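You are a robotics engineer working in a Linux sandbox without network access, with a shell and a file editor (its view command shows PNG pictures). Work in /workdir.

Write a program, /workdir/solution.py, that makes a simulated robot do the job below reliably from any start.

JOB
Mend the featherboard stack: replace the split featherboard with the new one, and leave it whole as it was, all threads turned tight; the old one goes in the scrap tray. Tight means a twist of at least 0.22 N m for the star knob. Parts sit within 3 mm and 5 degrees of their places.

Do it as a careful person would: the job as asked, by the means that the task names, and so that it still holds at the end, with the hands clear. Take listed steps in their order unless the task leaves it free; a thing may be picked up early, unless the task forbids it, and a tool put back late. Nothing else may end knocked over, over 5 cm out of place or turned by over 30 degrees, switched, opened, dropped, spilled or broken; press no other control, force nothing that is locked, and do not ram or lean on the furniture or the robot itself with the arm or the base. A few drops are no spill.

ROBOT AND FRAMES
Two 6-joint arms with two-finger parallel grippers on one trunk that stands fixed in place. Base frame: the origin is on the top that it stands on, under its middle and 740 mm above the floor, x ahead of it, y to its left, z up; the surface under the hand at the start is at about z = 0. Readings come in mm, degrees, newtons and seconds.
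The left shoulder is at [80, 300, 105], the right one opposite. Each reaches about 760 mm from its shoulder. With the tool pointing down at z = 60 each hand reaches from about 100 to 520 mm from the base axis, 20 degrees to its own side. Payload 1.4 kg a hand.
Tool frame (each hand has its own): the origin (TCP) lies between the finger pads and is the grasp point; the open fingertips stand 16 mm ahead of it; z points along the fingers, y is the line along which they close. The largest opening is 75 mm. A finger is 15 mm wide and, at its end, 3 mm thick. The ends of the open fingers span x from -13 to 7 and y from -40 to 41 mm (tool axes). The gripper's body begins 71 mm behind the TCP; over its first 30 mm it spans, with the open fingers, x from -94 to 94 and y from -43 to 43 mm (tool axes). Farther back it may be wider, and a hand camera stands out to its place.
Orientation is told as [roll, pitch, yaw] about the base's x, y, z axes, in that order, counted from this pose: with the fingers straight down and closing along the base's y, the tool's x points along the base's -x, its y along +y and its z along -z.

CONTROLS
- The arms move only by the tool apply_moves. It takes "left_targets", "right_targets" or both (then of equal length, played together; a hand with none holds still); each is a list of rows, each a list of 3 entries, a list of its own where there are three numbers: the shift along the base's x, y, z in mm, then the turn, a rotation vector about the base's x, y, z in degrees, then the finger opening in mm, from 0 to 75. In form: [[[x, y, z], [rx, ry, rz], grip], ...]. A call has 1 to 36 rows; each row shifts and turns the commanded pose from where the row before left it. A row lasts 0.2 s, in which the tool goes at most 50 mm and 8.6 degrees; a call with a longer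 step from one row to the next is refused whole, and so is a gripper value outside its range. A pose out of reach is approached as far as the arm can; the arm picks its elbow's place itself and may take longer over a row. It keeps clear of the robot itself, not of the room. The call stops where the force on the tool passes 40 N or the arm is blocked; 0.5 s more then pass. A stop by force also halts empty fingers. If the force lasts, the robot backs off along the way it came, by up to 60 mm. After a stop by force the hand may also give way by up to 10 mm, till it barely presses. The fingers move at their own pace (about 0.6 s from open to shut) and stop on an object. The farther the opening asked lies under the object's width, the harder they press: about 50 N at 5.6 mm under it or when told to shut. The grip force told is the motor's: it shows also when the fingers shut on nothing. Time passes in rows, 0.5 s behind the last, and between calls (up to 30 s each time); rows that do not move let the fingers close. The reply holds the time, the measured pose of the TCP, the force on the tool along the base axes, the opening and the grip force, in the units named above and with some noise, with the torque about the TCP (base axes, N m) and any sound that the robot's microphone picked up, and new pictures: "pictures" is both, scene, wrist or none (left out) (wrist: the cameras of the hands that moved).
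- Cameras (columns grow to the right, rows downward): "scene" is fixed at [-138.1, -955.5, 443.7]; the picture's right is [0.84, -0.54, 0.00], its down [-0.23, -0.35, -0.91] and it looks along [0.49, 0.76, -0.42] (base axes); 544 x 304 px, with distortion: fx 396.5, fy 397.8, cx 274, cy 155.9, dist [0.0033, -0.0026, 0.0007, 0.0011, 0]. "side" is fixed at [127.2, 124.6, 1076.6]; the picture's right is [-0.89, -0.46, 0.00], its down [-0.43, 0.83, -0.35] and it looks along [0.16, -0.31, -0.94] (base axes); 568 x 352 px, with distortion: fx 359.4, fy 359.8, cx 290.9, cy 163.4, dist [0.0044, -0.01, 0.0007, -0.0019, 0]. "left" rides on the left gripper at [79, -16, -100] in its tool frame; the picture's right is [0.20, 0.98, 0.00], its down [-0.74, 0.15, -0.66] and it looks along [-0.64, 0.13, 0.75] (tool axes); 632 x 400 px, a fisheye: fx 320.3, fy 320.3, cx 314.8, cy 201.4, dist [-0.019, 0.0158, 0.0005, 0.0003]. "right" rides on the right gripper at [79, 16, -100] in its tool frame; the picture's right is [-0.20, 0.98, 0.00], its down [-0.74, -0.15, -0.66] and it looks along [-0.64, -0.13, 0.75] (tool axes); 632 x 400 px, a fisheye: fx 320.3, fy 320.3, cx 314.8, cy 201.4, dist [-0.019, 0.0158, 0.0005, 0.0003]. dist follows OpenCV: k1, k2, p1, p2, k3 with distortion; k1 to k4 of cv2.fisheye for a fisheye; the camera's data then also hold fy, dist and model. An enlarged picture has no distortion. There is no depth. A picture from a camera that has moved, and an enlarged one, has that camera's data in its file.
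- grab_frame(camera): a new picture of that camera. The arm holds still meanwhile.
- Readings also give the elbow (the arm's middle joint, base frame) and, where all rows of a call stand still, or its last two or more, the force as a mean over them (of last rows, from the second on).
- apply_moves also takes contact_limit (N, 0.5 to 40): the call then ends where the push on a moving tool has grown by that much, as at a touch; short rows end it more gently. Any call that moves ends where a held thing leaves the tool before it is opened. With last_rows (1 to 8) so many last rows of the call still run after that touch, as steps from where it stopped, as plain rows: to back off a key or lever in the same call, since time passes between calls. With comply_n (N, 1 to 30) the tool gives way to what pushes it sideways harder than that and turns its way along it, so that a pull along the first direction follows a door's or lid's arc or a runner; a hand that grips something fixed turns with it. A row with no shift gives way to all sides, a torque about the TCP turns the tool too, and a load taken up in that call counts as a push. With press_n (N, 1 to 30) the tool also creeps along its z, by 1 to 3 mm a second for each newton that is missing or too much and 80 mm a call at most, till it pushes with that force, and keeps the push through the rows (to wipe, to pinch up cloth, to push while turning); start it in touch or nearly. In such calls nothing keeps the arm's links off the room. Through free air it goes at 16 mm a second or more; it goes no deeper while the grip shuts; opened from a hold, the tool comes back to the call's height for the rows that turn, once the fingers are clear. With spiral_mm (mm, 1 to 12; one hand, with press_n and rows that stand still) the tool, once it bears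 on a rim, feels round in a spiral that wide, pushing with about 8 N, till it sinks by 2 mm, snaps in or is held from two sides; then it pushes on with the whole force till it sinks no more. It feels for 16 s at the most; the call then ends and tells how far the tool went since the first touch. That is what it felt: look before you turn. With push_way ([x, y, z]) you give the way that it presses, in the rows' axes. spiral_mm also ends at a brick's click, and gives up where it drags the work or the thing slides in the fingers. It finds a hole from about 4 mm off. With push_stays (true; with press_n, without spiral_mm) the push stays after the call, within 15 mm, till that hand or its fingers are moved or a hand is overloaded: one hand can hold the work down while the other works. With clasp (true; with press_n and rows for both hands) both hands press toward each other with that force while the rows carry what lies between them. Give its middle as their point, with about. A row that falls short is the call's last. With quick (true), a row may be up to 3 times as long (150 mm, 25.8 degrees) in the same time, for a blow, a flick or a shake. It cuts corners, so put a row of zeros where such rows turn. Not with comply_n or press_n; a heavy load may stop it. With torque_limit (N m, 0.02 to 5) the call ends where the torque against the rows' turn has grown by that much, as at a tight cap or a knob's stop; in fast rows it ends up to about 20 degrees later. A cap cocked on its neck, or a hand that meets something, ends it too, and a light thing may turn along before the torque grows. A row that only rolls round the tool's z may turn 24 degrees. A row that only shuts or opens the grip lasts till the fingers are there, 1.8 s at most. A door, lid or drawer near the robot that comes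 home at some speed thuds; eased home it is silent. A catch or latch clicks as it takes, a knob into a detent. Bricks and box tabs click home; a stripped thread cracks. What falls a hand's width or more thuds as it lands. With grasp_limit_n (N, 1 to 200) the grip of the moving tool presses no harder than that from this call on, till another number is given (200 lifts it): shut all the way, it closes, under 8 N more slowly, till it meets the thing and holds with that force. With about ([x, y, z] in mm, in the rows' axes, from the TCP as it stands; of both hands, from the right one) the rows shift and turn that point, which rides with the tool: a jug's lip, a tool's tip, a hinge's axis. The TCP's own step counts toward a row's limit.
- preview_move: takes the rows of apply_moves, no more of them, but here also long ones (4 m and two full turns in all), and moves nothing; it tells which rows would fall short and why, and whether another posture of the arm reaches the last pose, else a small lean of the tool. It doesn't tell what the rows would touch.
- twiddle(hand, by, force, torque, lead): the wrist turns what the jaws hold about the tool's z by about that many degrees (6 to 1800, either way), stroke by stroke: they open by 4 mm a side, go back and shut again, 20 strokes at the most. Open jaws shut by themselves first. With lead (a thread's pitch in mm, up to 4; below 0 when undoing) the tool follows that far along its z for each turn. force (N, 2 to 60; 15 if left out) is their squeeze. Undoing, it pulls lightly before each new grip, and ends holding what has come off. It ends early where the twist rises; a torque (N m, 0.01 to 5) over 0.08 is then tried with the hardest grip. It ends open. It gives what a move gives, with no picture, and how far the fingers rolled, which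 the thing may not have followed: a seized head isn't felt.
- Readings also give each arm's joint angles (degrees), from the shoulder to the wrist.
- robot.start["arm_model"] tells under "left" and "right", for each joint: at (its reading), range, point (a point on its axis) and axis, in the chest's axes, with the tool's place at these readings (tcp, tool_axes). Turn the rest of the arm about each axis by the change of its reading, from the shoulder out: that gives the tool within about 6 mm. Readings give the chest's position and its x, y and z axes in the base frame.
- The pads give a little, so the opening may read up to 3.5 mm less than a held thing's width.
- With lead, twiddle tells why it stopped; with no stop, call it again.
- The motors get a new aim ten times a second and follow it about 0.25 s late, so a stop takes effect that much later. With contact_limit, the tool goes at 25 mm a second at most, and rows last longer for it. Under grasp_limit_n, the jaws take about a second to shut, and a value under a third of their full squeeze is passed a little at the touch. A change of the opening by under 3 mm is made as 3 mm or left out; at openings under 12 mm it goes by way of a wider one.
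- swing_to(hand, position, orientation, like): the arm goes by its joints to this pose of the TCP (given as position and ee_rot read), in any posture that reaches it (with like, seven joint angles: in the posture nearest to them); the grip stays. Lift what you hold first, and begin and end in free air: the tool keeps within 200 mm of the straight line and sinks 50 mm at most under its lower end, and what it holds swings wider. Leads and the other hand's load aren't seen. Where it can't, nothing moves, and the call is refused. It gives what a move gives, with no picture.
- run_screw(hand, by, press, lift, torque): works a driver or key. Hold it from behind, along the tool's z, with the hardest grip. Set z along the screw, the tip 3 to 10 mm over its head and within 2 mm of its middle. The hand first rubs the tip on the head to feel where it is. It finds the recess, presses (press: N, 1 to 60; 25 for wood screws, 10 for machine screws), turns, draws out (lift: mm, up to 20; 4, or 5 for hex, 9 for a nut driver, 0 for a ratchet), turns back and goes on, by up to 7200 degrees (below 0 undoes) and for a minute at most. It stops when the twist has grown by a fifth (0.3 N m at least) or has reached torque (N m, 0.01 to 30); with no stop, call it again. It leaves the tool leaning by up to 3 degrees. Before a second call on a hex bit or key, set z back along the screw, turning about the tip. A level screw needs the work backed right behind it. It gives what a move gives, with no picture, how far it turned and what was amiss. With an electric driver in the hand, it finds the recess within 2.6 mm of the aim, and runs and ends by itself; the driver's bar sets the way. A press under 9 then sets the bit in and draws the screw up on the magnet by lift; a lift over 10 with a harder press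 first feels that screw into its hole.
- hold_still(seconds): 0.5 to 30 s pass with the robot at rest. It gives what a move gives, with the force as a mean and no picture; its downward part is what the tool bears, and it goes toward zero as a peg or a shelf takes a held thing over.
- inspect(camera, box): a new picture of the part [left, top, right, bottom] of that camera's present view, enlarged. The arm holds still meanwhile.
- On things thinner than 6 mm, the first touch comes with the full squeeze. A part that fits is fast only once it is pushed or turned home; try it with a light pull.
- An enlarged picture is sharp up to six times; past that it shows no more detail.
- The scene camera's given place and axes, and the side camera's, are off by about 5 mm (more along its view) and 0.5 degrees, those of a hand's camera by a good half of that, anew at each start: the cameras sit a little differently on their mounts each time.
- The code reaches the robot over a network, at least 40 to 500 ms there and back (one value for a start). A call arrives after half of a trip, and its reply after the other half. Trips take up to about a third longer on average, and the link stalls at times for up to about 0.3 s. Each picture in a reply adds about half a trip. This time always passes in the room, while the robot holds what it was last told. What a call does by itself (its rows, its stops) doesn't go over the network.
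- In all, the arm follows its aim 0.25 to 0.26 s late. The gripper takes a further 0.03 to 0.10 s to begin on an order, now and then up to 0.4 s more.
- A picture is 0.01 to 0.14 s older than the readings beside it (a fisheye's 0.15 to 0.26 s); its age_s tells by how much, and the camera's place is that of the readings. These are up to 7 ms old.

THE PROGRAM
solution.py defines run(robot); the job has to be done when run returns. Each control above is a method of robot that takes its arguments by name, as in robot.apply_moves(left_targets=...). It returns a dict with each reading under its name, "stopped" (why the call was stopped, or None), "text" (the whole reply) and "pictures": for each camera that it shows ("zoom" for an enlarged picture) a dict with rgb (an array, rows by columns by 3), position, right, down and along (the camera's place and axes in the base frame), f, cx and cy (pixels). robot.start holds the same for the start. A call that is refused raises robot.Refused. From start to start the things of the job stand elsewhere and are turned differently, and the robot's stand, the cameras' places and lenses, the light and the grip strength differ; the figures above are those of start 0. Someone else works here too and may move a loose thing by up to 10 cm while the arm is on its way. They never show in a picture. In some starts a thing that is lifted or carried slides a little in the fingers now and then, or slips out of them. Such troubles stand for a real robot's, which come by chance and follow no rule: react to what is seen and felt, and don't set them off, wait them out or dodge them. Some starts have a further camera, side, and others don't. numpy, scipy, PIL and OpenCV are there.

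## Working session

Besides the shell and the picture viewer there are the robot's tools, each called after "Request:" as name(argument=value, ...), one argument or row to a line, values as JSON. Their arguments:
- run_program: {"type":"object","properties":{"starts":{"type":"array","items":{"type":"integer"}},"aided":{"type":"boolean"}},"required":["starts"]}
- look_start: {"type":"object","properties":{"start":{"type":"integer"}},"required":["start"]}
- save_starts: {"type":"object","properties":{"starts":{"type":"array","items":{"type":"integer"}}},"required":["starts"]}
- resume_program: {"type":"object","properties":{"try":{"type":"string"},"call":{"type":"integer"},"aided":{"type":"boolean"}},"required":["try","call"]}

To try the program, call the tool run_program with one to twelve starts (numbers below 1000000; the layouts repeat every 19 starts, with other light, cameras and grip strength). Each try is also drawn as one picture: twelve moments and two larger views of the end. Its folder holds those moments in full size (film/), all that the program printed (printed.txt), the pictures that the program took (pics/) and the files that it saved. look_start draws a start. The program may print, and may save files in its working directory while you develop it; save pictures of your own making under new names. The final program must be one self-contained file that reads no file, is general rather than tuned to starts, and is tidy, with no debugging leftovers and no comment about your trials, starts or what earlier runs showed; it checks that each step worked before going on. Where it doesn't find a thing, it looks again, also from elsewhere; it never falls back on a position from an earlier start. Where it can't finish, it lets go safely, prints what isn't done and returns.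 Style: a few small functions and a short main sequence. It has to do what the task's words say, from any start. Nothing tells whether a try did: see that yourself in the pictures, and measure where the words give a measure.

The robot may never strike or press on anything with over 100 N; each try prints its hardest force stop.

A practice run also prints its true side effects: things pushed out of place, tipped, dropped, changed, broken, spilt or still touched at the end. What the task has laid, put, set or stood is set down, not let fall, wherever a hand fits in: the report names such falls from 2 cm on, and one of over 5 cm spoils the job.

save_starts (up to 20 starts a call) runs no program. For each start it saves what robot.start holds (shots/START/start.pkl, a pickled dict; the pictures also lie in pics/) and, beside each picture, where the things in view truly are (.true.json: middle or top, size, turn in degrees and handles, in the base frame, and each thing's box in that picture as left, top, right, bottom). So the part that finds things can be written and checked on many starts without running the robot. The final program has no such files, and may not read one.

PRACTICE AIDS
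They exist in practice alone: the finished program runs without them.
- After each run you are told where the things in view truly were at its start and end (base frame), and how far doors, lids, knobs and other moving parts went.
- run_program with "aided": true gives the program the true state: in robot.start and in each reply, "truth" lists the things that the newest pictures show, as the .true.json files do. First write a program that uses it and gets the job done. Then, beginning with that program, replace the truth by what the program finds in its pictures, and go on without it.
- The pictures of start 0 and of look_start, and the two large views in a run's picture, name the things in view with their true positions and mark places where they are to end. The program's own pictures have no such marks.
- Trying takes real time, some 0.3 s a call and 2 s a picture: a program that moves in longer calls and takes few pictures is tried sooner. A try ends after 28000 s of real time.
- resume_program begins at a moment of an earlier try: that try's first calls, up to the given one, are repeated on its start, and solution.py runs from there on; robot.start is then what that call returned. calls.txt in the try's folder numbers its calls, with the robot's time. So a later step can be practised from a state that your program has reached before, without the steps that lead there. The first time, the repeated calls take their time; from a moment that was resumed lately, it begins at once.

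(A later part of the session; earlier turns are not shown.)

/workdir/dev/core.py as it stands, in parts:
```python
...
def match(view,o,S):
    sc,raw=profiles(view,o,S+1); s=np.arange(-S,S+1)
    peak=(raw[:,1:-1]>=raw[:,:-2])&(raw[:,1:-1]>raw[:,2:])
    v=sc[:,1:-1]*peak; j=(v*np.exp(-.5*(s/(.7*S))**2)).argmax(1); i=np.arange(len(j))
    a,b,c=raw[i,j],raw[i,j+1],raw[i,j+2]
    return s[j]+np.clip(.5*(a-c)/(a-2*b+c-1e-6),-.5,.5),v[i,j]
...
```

Request:
run_program(
  starts=[27,31,35,36,37,38,39,40],
  aided=true,
)

```text
start 27: the program ran to its end; ended at 2104 s after 608 calls; force stops 0; side effects: none; picture: runs/026_start27/film.png
truly, at the start (base frame, mm): new featherboard middle [217.0, -26.0, 7.0], turned -73.0 degrees; spacer block middle [350.0, -300.0, 29.0], turned -90.0 degrees; red featherboard middle [359.0, -300.0, 45.0], turned -90.0 degrees; clamp bar middle [350.0, -300.0, 56.0], turned -90.0 degrees; star knob middle [350.0, -260.0, 73.0], turned -90.0 degrees; star knob middle [350.0, -340.0, 73.0], turned -90.0 degrees; split featherboard middle [359.0, -300.0, 13.0], turned -90.0 degrees; scrap tray top [345.0, -590.0, 4.0], turned -90.0 degrees; leaflet middle [670.0, -319.0, 133.0], turned -95.0 degrees; scrap tray middle [345.0, -590.0, 16.0], turned -90.0 degrees
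truly, at the end (base frame, mm): new featherboard middle [312.0, -14.0, 7.0], turned -82.0 degrees; spacer block middle [350.0, -300.0, 29.0], turned -90.0 degrees; red featherboard middle [359.0, -300.0, 45.0], turned -90.0 degrees; clamp bar middle [350.0, -300.0, 56.0], turned -90.0 degrees; star knob middle [211.0, -86.0, 13.0], turned -122.0 degrees; star knob middle [238.0, -480.0, 13.0], turned 59.0 degrees; split featherboard middle [359.0, -300.0, 13.0], turned -90.0 degrees; scrap tray top [345.0, -590.0, 4.0], turned -90.0 degrees; scrap tray middle [345.0, -590.0, 16.0], turned -90.0 degrees; leaflet middle [670.0, -319.0, 133.0], turned -95.0 degrees
Trying again: the right arm stopped short: forced drop.
Trying again: the star knob cannot be taken up.
Trying again: the star knob is not where it should be.
Trying again: the star knob cannot be taken up.
Trying again: the star knob is not where it should be.
Trying again: the star knob cannot be taken up.
Trying again: the star knob cannot be taken up.
Trying again: the star knob cannot be taken up.
Trying again: the star knob cannot be taken up.
Trying again: the star knob cannot be taken up.
Trying again: the star knob cannot be taken up.
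Trying again: the star knob cannot be taken up.
Not done: the star knob could not be put in its place.
The split featherboard is not in its place.
The new featherboard is not in its place.
The star knob is not in its place.
The star knob is not in its place.

start 31: the program ran to its end; ended at 2094 s after 905 calls; force stops 0; side effects: none; picture: runs/026_start31/film.png
truly, at the start (base frame, mm): new featherboard middle [261.0, -4.0, 7.0], turned -178.0 degrees; spacer block middle [350.0, -300.0, 29.0], turned -90.0 degrees; red featherboard middle [359.0, -300.0, 45.0], turned -90.0 degrees; clamp bar middle [350.0, -300.0, 56.0], turned -90.0 degrees; star knob middle [350.0, -260.0, 73.0], turned -90.0 degrees; star knob middle [350.0, -340.0, 73.0], turned -90.0 degrees; split featherboard middle [359.0, -300.0, 13.0], turned -90.0 degrees; scrap tray top [345.0, -590.0, 4.0], turned -90.0 degrees; leaflet middle [686.0, -339.0, 133.0], turned -89.0 degrees; scrap tray middle [345.0, -590.0, 16.0], turned -90.0 degrees
truly, at the end (base frame, mm): new featherboard middle [359.0, -300.0, 13.0], turned -90.0 degrees; spacer block middle [350.0, -299.0, 29.0], turned -90.0 degrees; red featherboard middle [359.0, -300.0, 45.0], turned -89.0 degrees; clamp bar middle [350.0, -301.0, 56.0], turned -90.0 degrees; star knob middle [390.0, -160.0, 13.0], turned 90.0 degrees; star knob middle [153.0, -326.0, 13.0], turned -89.0 degrees; split featherboard middle [346.0, -589.0, 11.0], turned -90.0 degrees; scrap tray top [345.0, -590.0, 4.0], turned -90.0 degrees; scrap tray middle [345.0, -590.0, 16.0], turned -90.0 degrees; leaflet middle [686.0, -339.0, 133.0], turned -89.0 degrees
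Trying again: the right arm stopped short: forced drop.
Trying again: the right arm stopped short: forced drop.
Trying again: the right arm stopped short: forced drop.
Trying again: the right arm stopped short: forced drop.
Trying again: the right arm stopped short: forced drop.
Trying again: the right arm stopped short: stopped in row 14 (right hand): the held thing left the tool; the commanded pose is now the measured one.
Trying again: the split featherboard cannot be taken up.
Trying again: the jaws missed the split featherboard.
Trying again: the split featherboard cannot be taken up.
Trying again: the split featherboard cannot be taken up.
Trying again: the right arm stopped short: forced drop.
Trying again: the right arm stopped short: forced drop.
Trying again: the right arm stopped short: forced drop.
Trying again: the clamp bar slipped out.
Trying again: the right arm stopped short: forced drop.
Trying again: the right arm stopped short: forced drop.
Trying again: something is in the way of the right arm.
Trying again: the star knob is out of reach.
Trying again: the star knob is out of reach.
Trying again: the star knob is out of reach.
Trying again: something is in the way of the right arm.
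Trying again: the star knob is out of reach.
Trying again: the star knob is out of reach.
Trying again: something is in the way of the right arm.
Trying again: something is in the way of the right arm.
Trying again: the star knob is out of reach.
Not done: the star knob could not be put in its place.
The star knob is not in its place.
The star knob is not in its place.

start 35: the program ran to its end; ended at 918 s after 439 calls; force stops 0; side effects: none; picture: runs/026_start35/film.png
truly, at the start (base frame, mm): new featherboard middle [279.0, -52.0, 7.0], turned -48.0 degrees; spacer block middle [350.0, -250.0, 29.0], turned -90.0 degrees; red featherboard middle [359.0, -250.0, 45.0], turned -90.0 degrees; clamp bar middle [350.0, -250.0, 56.0], turned -90.0 degrees; star knob middle [350.0, -210.0, 73.0], turned -90.0 degrees; star knob middle [350.0, -290.0, 73.0], turned -90.0 degrees; split featherboard middle [359.0, -250.0, 13.0], turned -90.0 degrees; scrap tray top [345.0, -540.0, 4.0], turned -90.0 degrees; scrap tray middle [345.0, -540.0, 16.0], turned -90.0 degrees; leaflet middle [680.0, -215.0, 133.0], turned -92.0 degrees
truly, at the end (base frame, mm): new featherboard middle [279.0, -52.0, 7.0], turned -48.0 degrees; spacer block middle [281.0, -216.0, 9.0], turned -91.0 degrees; red featherboard middle [228.0, -360.0, 7.0], turned -90.0 degrees; clamp bar middle [192.0, -88.0, 4.0], turned -60.0 degrees; star knob middle [381.0, -119.0, 13.0], turned 90.0 degrees; star knob middle [228.0, -479.0, 13.0], turned 90.0 degrees; split featherboard middle [407.0, -259.0, 10.0], turned -83.0 degrees; scrap tray top [345.0, -540.0, 4.0], turned -90.0 degrees; scrap tray middle [345.0, -540.0, 16.0], turned -90.0 degrees;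 leaflet middle [680.0, -215.0, 133.0], turned -92.0 degrees
Trying again: the right arm stopped short: forced drop.
Trying again: the right arm stopped short: forced drop.
Trying again: the right arm stopped short: forced drop.
Trying again: the red featherboard slipped out.
Trying again: the right arm stopped short: forced drop.
Trying again: the right arm stopped short: forced drop.
Trying again: the split featherboard is not where it should be.
Trying again: the split featherboard is not where it should be.
Trying again: the split featherboard is not where it should be.
Trying again: the split featherboard is not where it should be.
Trying again: the split featherboard is not where it should be.
Trying again: the split featherboard is not where it should be.
Trying again: the split featherboard is not where it should be.
Trying again: the split featherboard is not where it should be.
Trying again: the split featherboard is not where it should be.
Trying again: the split featherboard is not where it should be.
Trying again: the split featherboard is not where it should be.
Not done: the split featherboard could not be put in its place.
The split featherboard is not in its place.
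The new featherboard is not in its place.
The spacer is not in its place.
The red featherboard is not in its place.
The clamp bar is not in its place.
The star knob is not in its place.
The star knob is not in its place.

start 36: the program ran to its end; ended at 1231 s after 626 calls; force stops 0; side effects: none; picture: runs/026_start36/film.png
truly, at the start (base frame, mm): new featherboard middle [274.0, 57.0, 7.0], turned -12.0 degrees; spacer block middle [350.0, -250.0, 29.0], turned -90.0 degrees; red featherboard middle [359.0, -250.0, 45.0], turned -90.0 degrees; clamp bar middle [350.0, -250.0, 56.0], turned -90.0 degrees; star knob middle [350.0, -210.0, 73.0], turned -90.0 degrees; star knob middle [350.0, -290.0, 73.0], turned -90.0 degrees; split featherboard middle [359.0, -250.0, 13.0], turned -90.0 degrees; scrap tray top [345.0, -540.0, 4.0], turned -90.0 degrees; leaflet middle [666.0, -265.0, 133.0], turned -98.0 degrees; scrap tray middle [345.0, -540.0, 16.0], turned -90.0 degrees
truly, at the end (base frame, mm): new featherboard middle [359.0, -250.0, 13.0], turned -91.0 degrees; spacer block middle [350.0, -250.0, 29.0], turned -89.0 degrees; red featherboard middle [359.0, -249.0, 45.0], turned -89.0 degrees; clamp bar middle [351.0, -251.0, 56.0], turned -90.0 degrees; star knob middle [350.0, -210.0, 73.0], turned 10.0 degrees; star knob middle [350.0, -290.0, 73.0], turned 57.0 degrees; split featherboard middle [345.0, -541.0, 11.0], turned -90.0 degrees; scrap tray top [345.0, -540.0, 4.0], turned -90.0 degrees; scrap tray middle [345.0, -540.0, 16.0], turned -90.0 degrees; leaflet middle [666.0, -265.0, 133.0], turned -98.0 degrees
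Trying again: the right arm stopped short: forced drop.
Trying again: the right arm stopped short: forced drop.
Trying again: the right arm stopped short: forced drop.
Trying again: the new featherboard is not where it should be.
Trying again: the right arm stopped short: forced drop.
Trying again: the star knob is not where it should be.
The stack is mended and the split featherboard is in the scrap tray.

start 37: the program ran to its end; ended at 2315 s after 1071 calls; force stops 0; side effects: none; picture: runs/026_start37/film.png
truly, at the start (base frame, mm): new featherboard middle [194.0, -142.0, 7.0], turned 34.0 degrees; spacer block middle [350.0, -250.0, 29.0], turned -90.0 degrees; red featherboard middle [359.0, -250.0, 45.0], turned -90.0 degrees; clamp bar middle [350.0, -250.0, 56.0], turned -90.0 degrees; star knob middle [350.0, -210.0, 73.0], turned -90.0 degrees; star knob middle [350.0, -290.0, 73.0], turned -90.0 degrees; split featherboard middle [359.0, -250.0, 13.0], turned -90.0 degrees; scrap tray top [345.0, -540.0, 4.0], turned -90.0 degrees; leaflet middle [668.0, -273.0, 133.0], turned -89.0 degrees; scrap tray middle [345.0, -540.0, 16.0], turned -90.0 degrees
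truly, at the end (base frame, mm): new featherboard middle [359.0, -250.0, 13.0], turned -90.0 degrees; spacer block middle [349.0, -251.0, 29.0], turned -90.0 degrees; red featherboard middle [358.0, -250.0, 45.0], turned 90.0 degrees; clamp bar middle [349.0, -249.0, 56.0], turned -90.0 degrees; star knob middle [350.0, -210.0, 73.0], turned -108.0 degrees; star knob middle [350.0, -290.0, 73.0], turned -158.0 degrees; split featherboard middle [344.0, -545.0, 11.0], turned -90.0 degrees; scrap tray top [345.0, -544.0, 4.0], turned -90.0 degrees; scrap tray middle [345.0, -544.0, 16.0], turned -90.0 degrees; leaflet middle [668.0, -273.0, 133.0], turned -89.0 degrees
Trying again: the right arm stopped short: forced drop.
Trying again: the right arm stopped short: forced drop.
Trying again: the clamp bar is not where it should be.
Trying again: the right arm stopped short: forced drop.
Trying again: the right arm stopped short: forced drop.
Trying again: the right arm stopped short: forced drop.
Trying again: the red featherboard cannot be taken up.
Trying again: the red featherboard cannot be taken up.
Trying again: the red featherboard cannot be taken up.
Trying again: the red featherboard cannot be taken up.
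Trying again: the red featherboard cannot be taken up.
Trying again: the right arm stopped short: forced drop.
Trying again: the right arm stopped short: forced drop.
Trying again: the clamp bar slipped out.
Trying again: the right arm stopped short: forced drop.
Trying again: the right arm stopped short: forced drop.
Trying again: the right arm stopped short: forced drop.
The stack is mended and the split featherboard is in the scrap tray.

start 38: the program ran to its end; ended at 1302 s after 699 calls; force stops 0; side effects: none; picture: runs/026_start38/film.png
truly, at the start (base frame, mm): new featherboard middle [327.0, -47.0, 7.0], turned -3.0 degrees; spacer block middle [350.0, -250.0, 29.0], turned -90.0 degrees; red featherboard middle [359.0, -250.0, 45.0], turned -90.0 degrees; clamp bar middle [350.0, -250.0, 56.0], turned -90.0 degrees; star knob middle [350.0, -210.0, 73.0], turned -90.0 degrees; star knob middle [350.0, -290.0, 73.0], turned -90.0 degrees; split featherboard middle [359.0, -250.0, 13.0], turned -90.0 degrees; scrap tray top [345.0, -540.0, 4.0], turned -90.0 degrees; scrap tray middle [345.0, -540.0, 16.0], turned -90.0 degrees; leaflet middle [706.0, -225.0, 133.0], turned -88.0 degrees
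truly, at the end (base frame, mm): new featherboard middle [359.0, -250.0, 13.0], turned -90.0 degrees; spacer block middle [350.0, -250.0, 29.0], turned -90.0 degrees; red featherboard middle [359.0, -249.0, 45.0], turned -90.0 degrees; clamp bar middle [350.0, -251.0, 56.0], turned -90.0 degrees; star knob middle [302.0, 29.0, 13.0], turned 90.0 degrees; star knob middle [265.0, -278.0, 15.0], turned -141.0 degrees; split featherboard middle [346.0, -541.0, 11.0], turned -90.0 degrees; scrap tray top [345.0, -540.0, 4.0], turned -90.0 degrees; scrap tray middle [345.0, -540.0, 16.0], turned -90.0 degrees; leaflet middle [706.0, -225.0, 133.0], turned -88.0 degrees
Trying again: the right arm stopped short: forced drop.
Trying again: the right arm stopped short: forced drop.
Trying again: the star knob is not where it should be.
Trying again: the star knob is not where it should be.
Trying again: the right arm stopped short: forced drop.
Trying again: the right arm stopped short: forced drop.
Trying again: the spacer slipped out.
Trying again: the right arm stopped short: forced drop.
Trying again: the right arm stopped short: forced drop.
Trying again: the star knob is not where it should be.
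Trying again: the star knob is not where it should be.
Trying again: the star knob is not where it should be.
Trying again: the star knob is not where it should be.
Trying again: the star knob is not where it should be.
Trying again: the star knob is not where it should be.
Trying again: the star knob is not where it should be.
Trying again: the star knob is not where it should be.
Trying again: the star knob is not where it should be.
Trying again: the star knob is not where it should be.
Trying again: the star knob is not where it should be.
Trying again: the star knob is not where it should be.
Not done: the star knob could not be put in its place.
The star knob is not in its place.
The star knob is not in its place.

start 39: the program ran to its end; ended at 2764 s after 1140 calls; force stops 0; side effects: none; picture: runs/026_start39/film.png
truly, at the start (base frame, mm): new featherboard middle [259.0, -264.0, 7.0], turned 99.0 degrees; spacer block middle [350.0, -250.0, 29.0], turned -90.0 degrees; red featherboard middle [359.0, -250.0, 45.0], turned -90.0 degrees; clamp bar middle [350.0, -250.0, 56.0], turned -90.0 degrees; star knob middle [350.0, -210.0, 73.0], turned -90.0 degrees; star knob middle [350.0, -290.0, 73.0], turned -90.0 degrees; split featherboard middle [359.0, -250.0, 13.0], turned -90.0 degrees; scrap tray top [345.0, -540.0, 4.0], turned -90.0 degrees; scrap tray middle [345.0, -540.0, 16.0], turned -90.0 degrees; leaflet middle [703.0, -261.0, 133.0], turned -89.0 degrees
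truly, at the end (base frame, mm): new featherboard middle [359.0, -250.0, 13.0], turned -90.0 degrees; spacer block middle [351.0, -250.0, 29.0], turned -90.0 degrees; red featherboard middle [371.0, -134.0, 10.0], turned -14.0 degrees; clamp bar middle [210.0, -360.0, 4.0], turned -60.0 degrees; star knob middle [209.0, -182.0, 13.0], turned 89.0 degrees; star knob middle [300.0, -391.0, 13.0], turned 90.0 degrees; split featherboard middle [346.0, -537.0, 11.0], turned -90.0 degrees; scrap tray top [345.0, -540.0, 4.0], turned -90.0 degrees; scrap tray middle [345.0, -540.0, 16.0], turned -90.0 degrees; leaflet middle [703.0, -261.0, 133.0], turned -89.0 degrees
Trying again: the right arm stopped short: forced drop.
Trying again: the right arm stopped short: forced drop.
Trying again: the right arm stopped short: forced drop.
Trying again: the split featherboard slipped out.
Trying again: the split featherboard is not where it should be.
Trying again: the right arm stopped short: forced drop.
Trying again: the split featherboard cannot be taken up.
Trying again: the split featherboard cannot be taken up.
Trying again: the split featherboard cannot be taken up.
Trying again: the split featherboard is not where it should be.
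Trying again: the split featherboard cannot be taken up.
Trying again: the split featherboard cannot be taken up.
Trying again: the split featherboard cannot be taken up.
Trying again: the split featherboard slipped out.
Trying again: the right arm stopped short: forced drop.
Trying again: the right arm stopped short: forced drop.
Trying again: the red featherboard is not where it should be.
Trying again: the red featherboard is not where it should be.
Trying again: the red featherboard is not where it should be.
Trying again: the red featherboard is not where it should be.
Trying again: the red featherboard is not where it should be.
Trying again: the red featherboard is not where it should be.
Trying again: the red featherboard is not where it should be.
Trying again: the red featherboard is not where it should be.
Trying again: the red featherboard is not where it should be.
Trying again: the red featherboard is not where it should be.
Not done: the red featherboard could not be put in its place.
The red featherboard is not in its place.
The clamp bar is not in its place.
The star knob is not in its place.
The star knob is not in its place.

start 40: the program ran to its end; ended at 1681 s after 825 calls; force stops 0; side effects: none; picture: runs/026_start40/film.png
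truly, at the start (base frame, mm): new featherboard middle [221.0, -143.0, 7.0], turned 63.0 degrees; spacer block middle [350.0, -200.0, 29.0], turned -90.0 degrees; red featherboard middle [359.0, -200.0, 45.0], turned -90.0 degrees; clamp bar middle [350.0, -200.0, 56.0], turned -90.0 degrees; star knob middle [350.0, -160.0, 73.0], turned -90.0 degrees; star knob middle [350.0, -240.0, 73.0], turned -90.0 degrees; split featherboard middle [359.0, -200.0, 13.0], turned -90.0 degrees; scrap tray top [345.0, -490.0, 4.0], turned -90.0 degrees; scrap tray middle [345.0, -490.0, 16.0], turned -90.0 degrees; leaflet middle [653.0, -214.0, 133.0], turned -92.0 degrees
truly, at the end (base frame, mm): new featherboard middle [359.0, -200.0, 13.0], turned -90.0 degrees; spacer block middle [350.0, -200.0, 29.0], turned -90.0 degrees; red featherboard middle [359.0, -200.0, 45.0], turned -91.0 degrees; clamp bar middle [351.0, -201.0, 56.0], turned -90.0 degrees; star knob middle [350.0, -160.0, 73.0], turned 77.0 degrees; star knob middle [350.0, -240.0, 73.0], turned -119.0 degrees; split featherboard middle [346.0, -491.0, 11.0], turned 90.0 degrees; scrap tray top [345.0, -490.0, 4.0], turned -90.0 degrees; scrap tray middle [345.0, -490.0, 16.0], turned -90.0 degrees; leaflet middle [653.0, -214.0, 133.0], turned -92.0 degrees
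Trying again: the right arm stopped short: forced drop.
Trying again: the right arm stopped short: forced drop.
Trying again: the right arm stopped short: forced drop.
Trying again: the split featherboard slipped out.
Trying again: the split featherboard is not where it should be.
Trying again: the right arm stopped short: forced drop.
Trying again: the right arm stopped short: forced drop.
Trying again: the right arm stopped short: forced drop.
Trying again: the right arm stopped short: forced drop.
Trying again: the right arm stopped short: forced drop.
Trying again: the right arm stopped short: forced drop.
The stack is mended and the split featherboard is in the scrap tray.
```

```bash
cd /workdir; cat > dev/lg.sh <<'E'
#!/bin/bash
# lg.sh run from to : condensed log between two call numbers
awk -v a=$2 -v b=$3 '{ if (match($0,/ c[0-9]+/)) c=substr($0,RSTART+2,RLENGTH-2)+0; if (c>=a && c<=b) print }' /workdir/runs/$1/dbg.txt | grep -v "${4:-^  look}" | sed 's/star knob/knob/g; s/ featherboard//g; s/-0\.0/0/g; s/\b0\.0\b/0/g' | cut -c1-${W:-190}
E
chmod +x dev/lg.sh; for s in 27 31 35 36 37 38 39 40; do echo == $s; grep "FORCED\|left the tool" runs/026_start$s/dbg.txt | sed 's/  FORCED DROP//; s/ featherboard//; s/ width.*//; s/apply_moves.*//' | tr '\n' ';'; echo; done; dev/lg.sh 026_start27 160 260 "^  lookx"
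```

```text
== 27
 star knob c164;
== 31
 star knob c89; red c219; red c246; spacer c266; split c285;  call 288 ;! park: the right arm stopped short: stopped in row 14 (right hand): the held thing left the tool; the commanded pose is now the measured one;! recover: the right arm stopped short: stopped in row 14 (right hand): the held thing left the tool; the commanded pose is now the measured one; split c557; new c615; new c639; clamp bar c736; star knob c784; star knob c802;
== 35
 star knob c89; star knob c185; clamp bar c226; red c266; spacer c306; split c327;
== 36
 star knob c89; star knob c109; clamp bar c224; spacer c368;
== 37
 star knob c172; clamp bar c197; split c267; split c286; red c377; clamp bar c688; clamp bar c713;  call 757 ; star knob c814; star knob c931; star knob c956;
== 38
 star knob c89; star knob c130; red c292; red c314; spacer c369; clamp bar c515; clamp bar c542;
== 39
 clamp bar c185; spacer c245; spacer c266; split c286; split c313;  call 927 ; red c1023; red c1046;
== 40
 star knob c170; star knob c196; split c318; split c336; new c412; new c438; spacer c455; clamp bar c532; star knob c579; star knob c599;
  look 14 c162 r (-1.7 38.7 108.6 98.3 0.1 0.8) moved (-0.4 1.4 -0.1) [st 0.79/293] [red 0.94/70] [bar 1.00/84] [*knob 0.89/63 (0.7 0.1 0 9.5)]
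> park knob (-2.3 39.8 83.6 -0.2 0.7 -9.3) c162 t345.4
  FORCED DROP knob c164 width 0
! park: the right arm stopped short: forced drop
> recover knob (22.0 106.5 71.4 0.2 0.4 -2.6) c164 t349.1
> locate knob  c167 t353.2
> find knob  c167 t353.2
  look 15 c169 r (38.1 114.2 140.8 89.9 0 -0.1) moved (-0.1 1.4 0) [st 0.77/131] [new 0.94/172] [red 0.89/28]
  identify knob 15 True 0.80/85 (-5.3 184.0 8.0 0 -57.0 84.2)   
  look 16 c171 r (-7.1 167.0 99.7 101.2 0.3 0.5) moved (0.1 -1.6 -0.6) [st 0.83/134] [new 0.97/157]
  identify knob 15 True 0.89/75 (-8.4 171.7 28.7 179.5 -0.6 150.4)  ASKEW 
< find (-8.4 171.7 28.7 -179.5 0.6 -29.6) mid (-8.5 171.9 15.2) tilt 179 TRUE (-8 172 13 yaw -30 tilt 180) (-112 -180 13 yaw 149 tilt 0) c171
< locate (-8.4 171.7 28.7 -179.5 0.6 -29.6) mid (-8.5 171.9 15.2) tilt 179 TRUE (-8 172 13 yaw -30 tilt 180) (-112 -180 13 yaw 149 tilt 0) c171
> regrasp knob (-8.4 171.7 28.7 -179.5 0.6 -29.6) c171 t360.8
< regrasp (-8.4 171.7 28.7 -179.5 0.6 -29.6) mid (-8.5 171.9 15.2) tilt 179 TRUE (-8 172 13 yaw -30 tilt 180) (-112 -180 13 yaw 149 tilt 0) c171
> drag knob (-8.4 171.7 28.7 -179.5 0.6 -29.6) c171 t360.8
  look 17 c173 r (-8.6 173.1 72.3 0.5 0.3 -0.3) moved (-0.3 0.8 -0.1) [st 0.75/220] [old 0.73/41] [red 0.93/27] [knob 0.67/64 (-0.9 1.1 0.4 -0.2)]
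> locate knob (-9.4 172.9 29.1 -179.8 -0.4 -29.8) c174 t374.1
> find knob  c174 t374.1
  look 18 c176 r (-40.3 189.8 138.2 -31.8 0 -0.3) moved (0.5 -0.3 0.7) [st 0.85/179] [tray 0.58/62 (-0.1 1.5 0 1.9)] [knob 0.88/60]
  identify knob 15 True 0.93/74 (-27.2 185.2 29.7 175.7 -6.9 -150.1)  ASKEW 
  look 19 c178 r (-30.9 185.7 100.9 -33.9 -0.1 0) moved (-0.2 -0.1 -0.2) [st 0.78/189] [tray 0.37/27] [knob 0.95/59]
  identify knob 14 True 0.87/68 (-29.2 185.5 28.8 179.9 -1.4 -150.2)  ASKEW 
< find (-29.2 185.5 28.8 178.8 0.8 -30.3) mid (-29.5 185.4 15.3) tilt 179 TRUE (-29 185 13 yaw -30 tilt 180) (-112 -180 13 yaw 149 tilt 0) c178
< locate (-29.2 185.5 28.8 178.8 0.8 -30.3) mid (-29.5 185.4 15.3) tilt 179 TRUE (-29 185 13 yaw -30 tilt 180) (-112 -180 13 yaw 149 tilt 0) c178
> regrasp knob (-29.2 185.5 28.8 178.8 0.8 -30.3) c178 t382.5
< regrasp (-29.2 185.5 28.8 178.8 0.8 -30.3) mid (-29.5 185.4 15.3) tilt 179 TRUE (-29 185 13 yaw -30 tilt 180) (-112 -180 13 yaw 149 tilt 0) c178
> drag knob (-29.2 185.5 28.8 178.8 0.8 -30.3) c178 t382.5
  look 20 c180 r (-29.0 184.8 75.5 -1.0 -0.2 0) moved (-0.1 -0.6 -0.3) [st 0.80/202] [old 0.74/43] [sp 0.87/15] [red 0.96/24] [knob 0.66/65 (-0.8 0 0.5 -0.1)]
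> locate knob (-30.0 185.6 29.4 179.7 -0.3 -30.3) c181 t394.5
> find knob  c181 t394.5
  look 21 c183 r (-61.1 168.3 138.1 -32.5 -0.1 -0.2) moved (0.2 0 0.7) [st 0.85/235] [tray 0.66/50 (0.1 0.9 0 1.2)] [old 0.73/22] [red 0.81/16] [knob 0.94/65]
  identify knob 15 True 0.93/73 (-52.4 176.3 -0.6 -0.2 -0.1 150.7)  ASKEW 
  look 22 c185 r (-53.6 174.6 101.1 -32.9 0.2 -0.1) moved (-0.5 -0.3 0) [st 0.85/192] [tray 0.55/22] [knob 0.95/60 (0.5 -1.2 0 -0.2)]
  identify knob 16 True 0.91/69 (-48.6 174.1 28.8 178.5 -0.7 -90.6)  ASKEW 
< find (-48.6 174.1 28.8 178.6 1.0 -30.6) mid (-49.0 173.9 15.3) tilt 178 TRUE (-48 174 13 yaw -30 tilt 180) (-112 -180 13 yaw 149 tilt 0) c185
< locate (-48.6 174.1 28.8 178.6 1.0 -30.6) mid (-49.0 173.9 15.3) tilt 178 TRUE (-48 174 13 yaw -30 tilt 180) (-112 -180 13 yaw 149 tilt 0) c185
> regrasp knob (-48.6 174.1 28.8 178.6 1.0 -30.6) c185 t402.8
< regrasp (-48.6 174.1 28.8 178.6 1.0 -30.6) mid (-49.0 173.9 15.3) tilt 178 TRUE (-48 174 13 yaw -30 tilt 180) (-112 -180 13 yaw 149 tilt 0) c185
> drag knob (-48.6 174.1 28.8 178.6 1.0 -30.6) c185 t402.8
  look 23 c187 r (-48.7 173.9 74.7 -0.8 -0.1 0.2) moved (0.3 0.2 -0.2) [st 0.78/162] [old 0.83/48] [new 0.18/17] [sp 0.95/22] [red 0.94/36] [knob 0.66/65 (-1.0 0.4 0.9 0.1)]
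> locate knob (-49.6 174.6 29.7 179.6 -0.4 -30.6) c188 t414.7
> find knob  c188 t414.7
  look 24 c190 r (-104.5 197.5 139.8 6.5 0 0) moved (-1.0 0.9 0.6) [st 0.92/258] [tray 0.47/89] [old 0.84/127] [new 0.00/162] [sp 0.97/59] [red 0.98/127] [bar 0.90/94] [knob 1.00/19]
  identify knob 15 True 0.96/71 (-75.9 174.6 28.2 176.7 3.8 -149.2)  ASKEW 
  look 25 c192 r (-76.5 176.4 99.6 5.2 -0.1 0.2) moved (-0.1 0.1 -0.7) [st 0.90/247] [tray 0.59/59 (1.1 -0.7 0 -2.7)] [old 0.84/128] [new 0.00/92] [sp 0.98/58] [red 0.97/119] [bar 0.89/93]
  identify knob 16 True 0.86/64 (-75.5 175.7 28.8 179.5 1.2 -150.9)  ASKEW 
< find (-75.5 175.7 28.8 -178.8 -0.2 -30.9) mid (-75.3 175.9 15.3) tilt 179 TRUE (-74 176 13 yaw -31 tilt 180) (-112 -180 13 yaw 149 tilt 0) c192
> find new (-142.4 271.4 0 0 0 16.8) c192 t423.2
  look 26 c194 r (-155.4 244.3 138.6 -8.4 0 -0.2) moved (0.3 -0.6 0.2) [st 0.97/118] [tray 0.62/74 (-1.0 1.3 0 0.1)] [old 1.00/87] [sp 0.98/46] [red 0.98/48] [bar 0.87/15] [knob 0.87/52] [kn
  identify new 13 False 0.00/0 None   TRUE (-38 286 7 yaw 8 tilt 0)
  look 27 c196 r (-62.5 268.1 99.6 -19.8 -0.3 0.2) moved (-0.3 0.8 -0.8) [st 0.69/80] [tray 0.95/61 (-1.3 0.9 0 2.3)] [old 0.67/24] [red 0.77/26] [bar 0.95/19] [knob 0.91/57] [knob 0.95/81 (
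  identify new 14 True 0.92/205 (-48.5 284.9 0 0 0 8.5)   
< find (-48.5 284.9 0 0 0 8.5) mid (-39.6 286.4 7.0) tilt 0 TRUE (-38 286 7 yaw 8 tilt 0) c196
< locate (-75.2 176.3 28.1 179.3 -0.9 -30.9) mid (-75.1 176.0 14.6) tilt 179 TRUE (-74 176 13 yaw -31 tilt 180) (-112 -180 13 yaw 149 tilt 0) c196
> regrasp knob (-75.2 176.3 28.1 179.3 -0.9 -30.9) c196 t435.8
< regrasp (-75.2 176.3 28.1 179.3 -0.9 -30.9) mid (-75.1 176.0 14.6) tilt 179 TRUE (-74 176 13 yaw -31 tilt 180) (-112 -180 13 yaw 149 tilt 0) c196
> drag knob (-75.2 176.3 28.1 179.3 -0.9 -30.9) c196 t435.8
  look 28 c198 r (-75.2 177.4 73.6 -0.4 0.2 -0.3) moved (-0.3 0 0) [st 0.77/128] [old 0.88/52] [new 0.75/100] [sp 0.96/27] [red 0.94/36] [knob 0.68/63]
> locate knob (-75.4 176.4 28.9 179.9 -0.8 -31.6) c199 t448.2
> find knob  c199 t448.2
  look 29 c201 r (-75.3 142.1 139.5 -0.9 0.3 0.8) moved (0.9 0.5 0.5) [st 0.87/324] [tray 0.64/115 (1.5 -3.1 0 -4.2)] [old 0.89/93] [new 0.89/214] [sp 0.98/47] [red 0.97/93] [bar 0.92/86] [k
  identify knob 15 True 1.00/40 (-82.9 152.5 29.8 -154.7 -12.5 -95.8)  ASKEW 
  look 30 c203 r (-75.9 146.3 101.4 0.1 0.1 0) moved (0.1 -0.9 0) [st 0.91/255] [tray 0.74/103 (0.9 -0.2 0 1.3)] [old 0.86/100] [new 0.90/218] [sp 0.98/54] [red 0.99/84] [bar 0.94/81] [knob 
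  identify knob 15 True 0.95/39 (-83.0 153.5 28.5 -155.2 -13.7 -97.3)  ASKEW 
< find (-83.0 153.5 28.5 179.9 -28.1 -34.2) mid (-77.7 149.9 16.6) tilt 152 TRUE (-74 148 13 yaw -31 tilt 180) (-112 -180 13 yaw 149 tilt 0) c203
< locate (-83.0 153.5 28.5 179.9 -28.1 -34.2) mid (-77.7 149.9 16.6) tilt 152 TRUE (-74 148 13 yaw -31 tilt 180) (-112 -180 13 yaw 149 tilt 0) c203
> regrasp knob (-83.0 153.5 28.5 179.9 -28.1 -34.2) c203 t456.8
< regrasp (-83.0 153.5 28.5 179.9 -28.1 -34.2) mid (-77.7 149.9 16.6) tilt 152 TRUE (-74 148 13 yaw -31 tilt 180) (-112 -180 13 yaw 149 tilt 0) c203
> drag knob (-83.0 153.5 28.5 179.9 -28.1 -34.2) c203 t456.8
  look 31 c205 r (-74.7 147.3 77.7 0.2 0 -0.3) moved (-0.3 -0.3 -0.3) [st 0.89/116] [old 0.87/52] [new 0.77/91] [sp 1.00/37] [red 1.00/46] [bar 0.97/40] [knob 0.59/34 (-0.3 0.5 0.1 -1.3)]
> locate knob (-83.3 154.0 28.6 179.8 -28.2 -35.4) c206 t494.6
> find knob  c206 t494.6
  look 32 c208 r (-51.2 137.2 138.5 -4.4 -0.2 -0.2) moved (0.6 0.4 0.1) [st 0.88/312] [tray 0.75/106 (-1.7 -0.4 0 -0.7)] [old 0.87/83] [new 0.86/183] [sp 1.00/36] [red 0.98/95] [bar 0.92/96]
  identify knob 15 True 0.93/42 (-67.7 144.2 28.5 179.9 0.4 148.7)  ASKEW 
  look 33 c210 r (-66.6 143.5 100.7 -1.6 0 -0.3) moved (0.1 -0.5 0) [st 0.91/277] [tray 0.73/105 (1.3 0.2 0 0.5)] [old 0.87/101] [new 0.90/220] [sp 0.98/55] [red 0.97/86] [bar 0.93/81] [knob
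  identify knob 16 True 0.92/60 (-67.7 144.1 28.2 179.4 0.6 148.9)  ASKEW 
< find (-67.7 144.1 28.2 -179.4 -0.6 -31.1) mid (-67.5 144.2 14.7) tilt 179 TRUE (-67 144 13 yaw -31 tilt 180) (-112 -180 13 yaw 149 tilt 0) c210
< locate (-67.7 144.1 28.2 -179.4 -0.6 -31.1) mid (-67.5 144.2 14.7) tilt 179 TRUE (-67 144 13 yaw -31 tilt 180) (-112 -180 13 yaw 149 tilt 0) c210
> recover knob (-67.7 144.1 28.2 -179.4 -0.6 -31.1) c210 t503.0
> locate knob  c213 t510.2
> find knob  c213 t510.2
  look 34 c215 r (-67.4 143.7 138.8 -1.3 -0.2 -0.2) moved (0.3 0.1 0) [st 0.87/310] [tray 0.76/114 (0.1 0.3 0 -1.6)] [old 0.97/90] [new 0.86/207] [sp 0.96/48] [red 0.98/89] [bar 0.92/88] [kn
  identify knob 15 True 0.92/74 (-63.1 143.2 28.8 172.0 -9.5 -150.4)  ASKEW 
  look 35 c217 r (-66.8 144.5 102.8 -1.3 -0.2 0.3) moved (-0.3 0.5 -0.2) [st 0.91/262] [tray 0.73/104] [old 0.89/98] [new 0.87/220] [sp 0.98/52] [red 0.97/80] [bar 0.96/78] [knob 0.93/29]
  identify knob 16 True 0.84/64 (-63.6 144.7 29.1 169.4 -2.4 -92.1)  ASKEW 
< find (-63.6 144.7 29.1 172.6 8.0 -32.8) mid (-66.1 144.2 15.8) tilt 169 TRUE (-67 144 13 yaw -31 tilt 180) (-112 -180 13 yaw 149 tilt 0) c217
< locate (-63.6 144.7 29.1 172.6 8.0 -32.8) mid (-66.1 144.2 15.8) tilt 169 TRUE (-67 144 13 yaw -31 tilt 180) (-112 -180 13 yaw 149 tilt 0) c217
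> regrasp knob (-63.6 144.7 29.1 172.6 8.0 -32.8) c217 t518.1
< regrasp (-63.6 144.7 29.1 172.6 8.0 -32.8) mid (-66.1 144.2 15.8) tilt 169 TRUE (-67 144 13 yaw -31 tilt 180) (-112 -180 13 yaw 149 tilt 0) c217
> drag knob (-63.6 144.7 29.1 172.6 8.0 -32.8) c217 t518.1
  look 36 c219 r (-67.8 143.6 76.2 -0.2 0.1 0.1) moved (-0.1 -0.6 0.1) [st 0.72/110] [old 0.92/50] [new 0.75/87] [sp 1.00/36] [red 1.00/47] [bar 0.97/39] [knob 0.56/70]
! drag: the knob is not where it should be
> recover knob (-63.6 144.7 29.1 172.6 8.0 -32.8) c219 t523.9
> locate knob  c222 t528.3
> find knob  c222 t528.3
  look 37 c224 r (-63.8 145.9 139.5 -1.2 -0.2 0.3) moved (0.2 0.9 0) [st 0.82/323] [tray 0.72/106 (-1.4 0.4 0 0.8)] [old 0.87/97] [new 0.87/203] [sp 0.85/54] [red 0.97/104] [bar 0.92/98] [kn
  identify knob 15 True 0.91/69 (-71.1 145.1 -0.5 -0.1 0.1 28.2)  ASKEW 
  look 38 c226 r (-70.3 144.2 99.5 -1.1 0.4 -0.2) moved (0.1 -0.6 0.1) [st 0.92/262] [tray 0.75/103 (1.6 -0.9 0 0.1)] [old 0.89/99] [new 0.89/219] [sp 0.98/54] [red 0.96/84] [bar 0.96/83] [k
  identify knob 16 True 0.93/69 (-67.0 144.8 28.1 179.0 2.0 28.1)  ASKEW 
< find (-67.0 144.8 28.1 177.7 0.1 -31.8) mid (-67.3 144.4 14.6) tilt 178 TRUE (-67 144 13 yaw -31 tilt 180) (-112 -180 13 yaw 149 tilt 0) c226
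< locate (-67.0 144.8 28.1 177.7 0.1 -31.8) mid (-67.3 144.4 14.6) tilt 178 TRUE (-67 144 13 yaw -31 tilt 180) (-112 -180 13 yaw 149 tilt 0) c226
> regrasp knob (-67.0 144.8 28.1 177.7 0.1 -31.8) c226 t536.4
< regrasp (-67.0 144.8 28.1 177.7 0.1 -31.8) mid (-67.3 144.4 14.6) tilt 178 TRUE (-67 144 13 yaw -31 tilt 180) (-112 -180 13 yaw 149 tilt 0) c226
> drag knob (-67.0 144.8 28.1 177.7 0.1 -31.8) c226 t536.4
  look 39 c228 r (-68.0 144.6 75.8 0 -0.3 0.2) moved (-0.3 0.1 -0.4) [st 0.88/94] [old 0.91/53] [new 0.78/88] [sp 1.00/36] [red 0.96/46] [bar 1.00/39] [knob 0.66/64 (-0.4 -0.7 0.4 0.2)]
> locate knob (-67.4 144.2 28.5 179.8 -0.8 -31.6) c229 t548.4
> find knob  c229 t548.4
  look 40 c231 r (-49.3 113.4 137.4 25.9 0.4 0.2) moved (0.7 0.1 -0.3) [st 0.84/426] [tray 0.35/31] [old 0.75/111] [new 0.89/180] [sp 1.00/46] [red 0.97/119] [bar 0.98/92]
  identify knob 14 True 0.95/58 (-52.8 118.8 28.4 175.8 -0.2 -31.8)  ASKEW 
  look 41 c233 r (-53.8 117.3 101.0 27.3 0.1 0) moved (-0.1 -0.1 0.4) [st 0.77/279] [old 0.78/79] [new 0.92/195] [sp 0.98/47] [red 0.98/114] [bar 0.99/92]
  identify knob 14 True 0.95/63 (-53.8 118.5 28.1 -177.9 -0.6 -151.6)  ASKEW 
< find (-53.8 118.5 28.1 178.4 -1.5 -31.6) mid (-53.7 118.0 14.7) tilt 178 TRUE (-54 118 13 yaw -31 tilt 180) (-112 -180 13 yaw 149 tilt 0) c233
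> find scrap tray (-3.3 -288.9 0 0 0 179.3) c233 t557.1
  look 42 c235 r (-42.8 -206.2 142.6 25.7 -0.1 -0.2) moved (-0.5 1.0 1.4) [st 0.91/268] [old 0.76/25] [new 0.93/44 (0.6 -1.1 0 -1.1)] [sp 0.81/21] [red 0.96/78] [bar 0.93/80] [knob 0.91/46 (
  identify scrap tray 2 True 0.88/90 (-4.9 -290.1 0 0 0 179.8)   
  look 43 c237 r (-71.7 -223.8 144.1 24.9 0 0.4) moved (-0.4 -0.2 0.1) [st 0.90/238] [old 0.88/51] [new 0.82/34] [sp 0.91/34] [red 0.99/90] [bar 0.98/86] [knob 0.92/71] [knob 0.93/86]
  identify scrap tray 3 True 0.84/83 (-5.0 -290.0 0 0 0 -0.2)   
< find (-5.0 -290.0 0 0 0 -0.2) mid (-5.0 -290.0 15.6) tilt 0 TRUE (-5 -290 16 yaw 0 tilt 0) c237
< locate (-53.1 118.9 26.9 178.8 0.1 -31.0) mid (-53.2 118.6 13.4) tilt 179 TRUE (-54 118 13 yaw -31 tilt 180) (-112 -180 13 yaw 149 tilt 0) c237
> regrasp knob (-53.1 118.9 26.9 178.8 0.1 -31.0) c237 t569.0
< regrasp (-53.1 118.9 26.9 178.8 0.1 -31.0) mid (-53.2 118.6 13.4) tilt 179 TRUE (-54 118 13 yaw -31 tilt 180) (-112 -180 13 yaw 149 tilt 0) c237
> drag knob (-53.1 118.9 26.9 178.8 0.1 -31.0) c237 t569.0
  look 44 c239 r (-53.2 117.0 72.2 0.1 -0.4 0.1) moved (0.5 -0.3 -0.9) [st 0.73/83] [old 0.88/51] [new 1.00/17 (-0.1 1.7 0 -0.3)] [sp 0.97/40] [red 0.92/48] [bar 0.98/49] [knob 0.66/64 (-1.1
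> locate knob (-54.2 118.6 29.1 179.9 -0.6 -31.2) c240 t581.8
> find knob  c240 t581.8
  look 45 c242 r (-54.6 155.1 138.6 -1.1 0.4 -0.4) moved (0.1 0.5 0) [st 0.80/312] [tray 0.66/92 (0 1.8 0 -0.5)] [old 0.79/81] [new 0.85/190] [sp 0.87/45] [red 0.97/104] [bar 0.93/101] [knob
  identify knob 15 True 0.70/92 (-45.6 156.9 8.0 0 -57.0 35.4)   
  look 46 c244 r (-58.2 150.2 103.4 -1.6 -0.2 -0.1) moved (-0.4 0.5 -0.2) [st 0.87/271] [tray 0.63/98] [old 0.84/103] [new 0.88/222] [sp 0.98/57] [red 0.98/97] [bar 0.91/97] [knob 0.90/20]
  identify knob 16 True 0.92/63 (-56.1 146.1 28.0 179.1 -0.6 88.9)  ASKEW 
< find (-56.1 146.1 28.0 -179.0 -0.4 -31.2) mid (-55.9 146.2 14.5) tilt 179 TRUE (-56 146 13 yaw -31 tilt 180) (-112 -180 13 yaw 149 tilt 0) c244
< locate (-56.1 146.1 28.0 -179.0 -0.4 -31.2) mid (-55.9 146.2 14.5) tilt 179 TRUE (-56 146 13 yaw -31 tilt 180) (-112 -180 13 yaw 149 tilt 0) c244
> regrasp knob (-56.1 146.1 28.0 -179.0 -0.4 -31.2) c244 t589.8
< regrasp (-56.1 146.1 28.0 -179.0 -0.4 -31.2) mid (-55.9 146.2 14.5) tilt 179 TRUE (-56 146 13 yaw -31 tilt 180) (-112 -180 13 yaw 149 tilt 0) c244
> drag knob (-56.1 146.1 28.0 -179.0 -0.4 -31.2) c244 t589.8
  look 47 c246 r (-55.8 146.1 75.5 -0.2 -0.2 0.2) moved (0 -0.3 -0.2) [st 0.77/100] [old 0.87/54] [new 0.76/88] [sp 1.00/32] [red 0.92/50] [bar 1.00/37] [knob 0.67/64 (-0.4 0.5 1.1 -0.3)]
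> locate knob (-56.6 146.6 29.0 -179.9 -0.5 -31.5) c247 t601.7
> find knob  c247 t601.7
  look 48 c249 r (-55.2 111.1 138.3 25.9 0 -0.1) moved (0.6 -0.1 -0.2) [st 0.84/431] [tray 0.32/34] [old 0.78/110] [new 0.90/185] [sp 1.00/47] [red 0.97/119] [bar 1.00/93]
  identify knob 15 True 0.92/71 (-60.3 119.6 -0.4 0.2 0 30.9)  ASKEW 
  look 49 c251 r (-59.1 119.3 102.0 28.0 -0.3 -0.1) moved (-0.5 -0.1 0.2) [st 0.83/282] [old 0.82/77] [new 0.88/204] [sp 0.98/47] [red 0.96/114] [bar 0.99/98]
  identify knob 16 True 0.92/76 (-53.2 120.9 28.4 -172.0 -1.2 89.2)  ASKEW 
< find (-53.2 120.9 28.4 177.0 7.6 -30.9) mid (-55.1 121.2 15.1) tilt 172 TRUE (-56 121 13 yaw -32 tilt 180) (-112 -180 13 yaw 149 tilt 0) c251
> find scrap tray (-4.4 -288.2 0 0 0 -0.9) c251 t610.7
  look 50 c253 r (-41.2 -208.1 141.8 25.3 0 -0.1) moved (-0.7 0 1.5) [st 0.90/269] [old 0.84/25] [new 0.95/40 (0.7 -1.1 0 -1.2)] [sp 0.85/20] [red 0.92/79] [bar 0.92/79] [knob 0.93/43 (-1.4 
  identify scrap tray 2 True 0.87/91 (-5.2 -290.2 0 0 0 179.8)   
  look 51 c255 r (-71.1 -222.9 143.6 24.9 0.1 0.2) moved (0 -0.1 0.3) [st 0.91/238] [old 0.84/51] [new 0.92/37] [sp 0.88/33] [red 0.99/90] [bar 0.97/86] [knob 0.92/71] [knob 0.96/83 (-0.6 0.
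  identify scrap tray 3 True 0.81/84 (-5.1 -290.3 0 0 0 -0.2)   
< find (-5.1 -290.3 0 0 0 -0.2) mid (-5.1 -290.3 15.6) tilt 0 TRUE (-5 -290 16 yaw 0 tilt 0) c255
< locate (-55.5 121.7 27.2 179.6 1.8 -31.4) mid (-55.9 121.8 13.7) tilt 178 TRUE (-56 121 13 yaw -32 tilt 180) (-112 -180 13 yaw 149 tilt 0) c255
> regrasp knob (-55.5 121.7 27.2 179.6 1.8 -31.4) c255 t622.6
< regrasp (-55.5 121.7 27.2 179.6 1.8 -31.4) mid (-55.9 121.8 13.7) tilt 178 TRUE (-56 121 13 yaw -32 tilt 180) (-112 -180 13 yaw 149 tilt 0) c255
> drag knob (-55.5 121.7 27.2 179.6 1.8 -31.4) c255 t622.6
  look 52 c257 r (-57.6 120.1 72.6 0.2 0 0.1) moved (0 0.1 -1.3) [st 0.73/83] [old 0.96/48] [new 0.86/21 (-0.5 1.6 0 0.6)] [sp 1.00/40] [red 0.93/45] [bar 0.96/48] [knob 0.65/60 (-1.1 0.4 2.
> locate knob (-56.5 122.1 29.3 179.9 -0.3 -31.9) c258 t635.4
> find knob  c258 t635.4
  look 53 c260 r (-74.5 153.0 138.5 1.2 0 -0.6) moved (-0.2 1.2 0.1) [st 0.81/304] [tray 0.58/108 (1.7 1.9 0 -1.6)] [old 0.87/111] [new 0.89/221] [sp 0.84/57] [red 0.96/109] [bar 0.99/107] [
  identify knob 15 True 0.92/73 (-67.2 147.3 28.8 -174.5 -10.4 148.6)  ASKEW 
```

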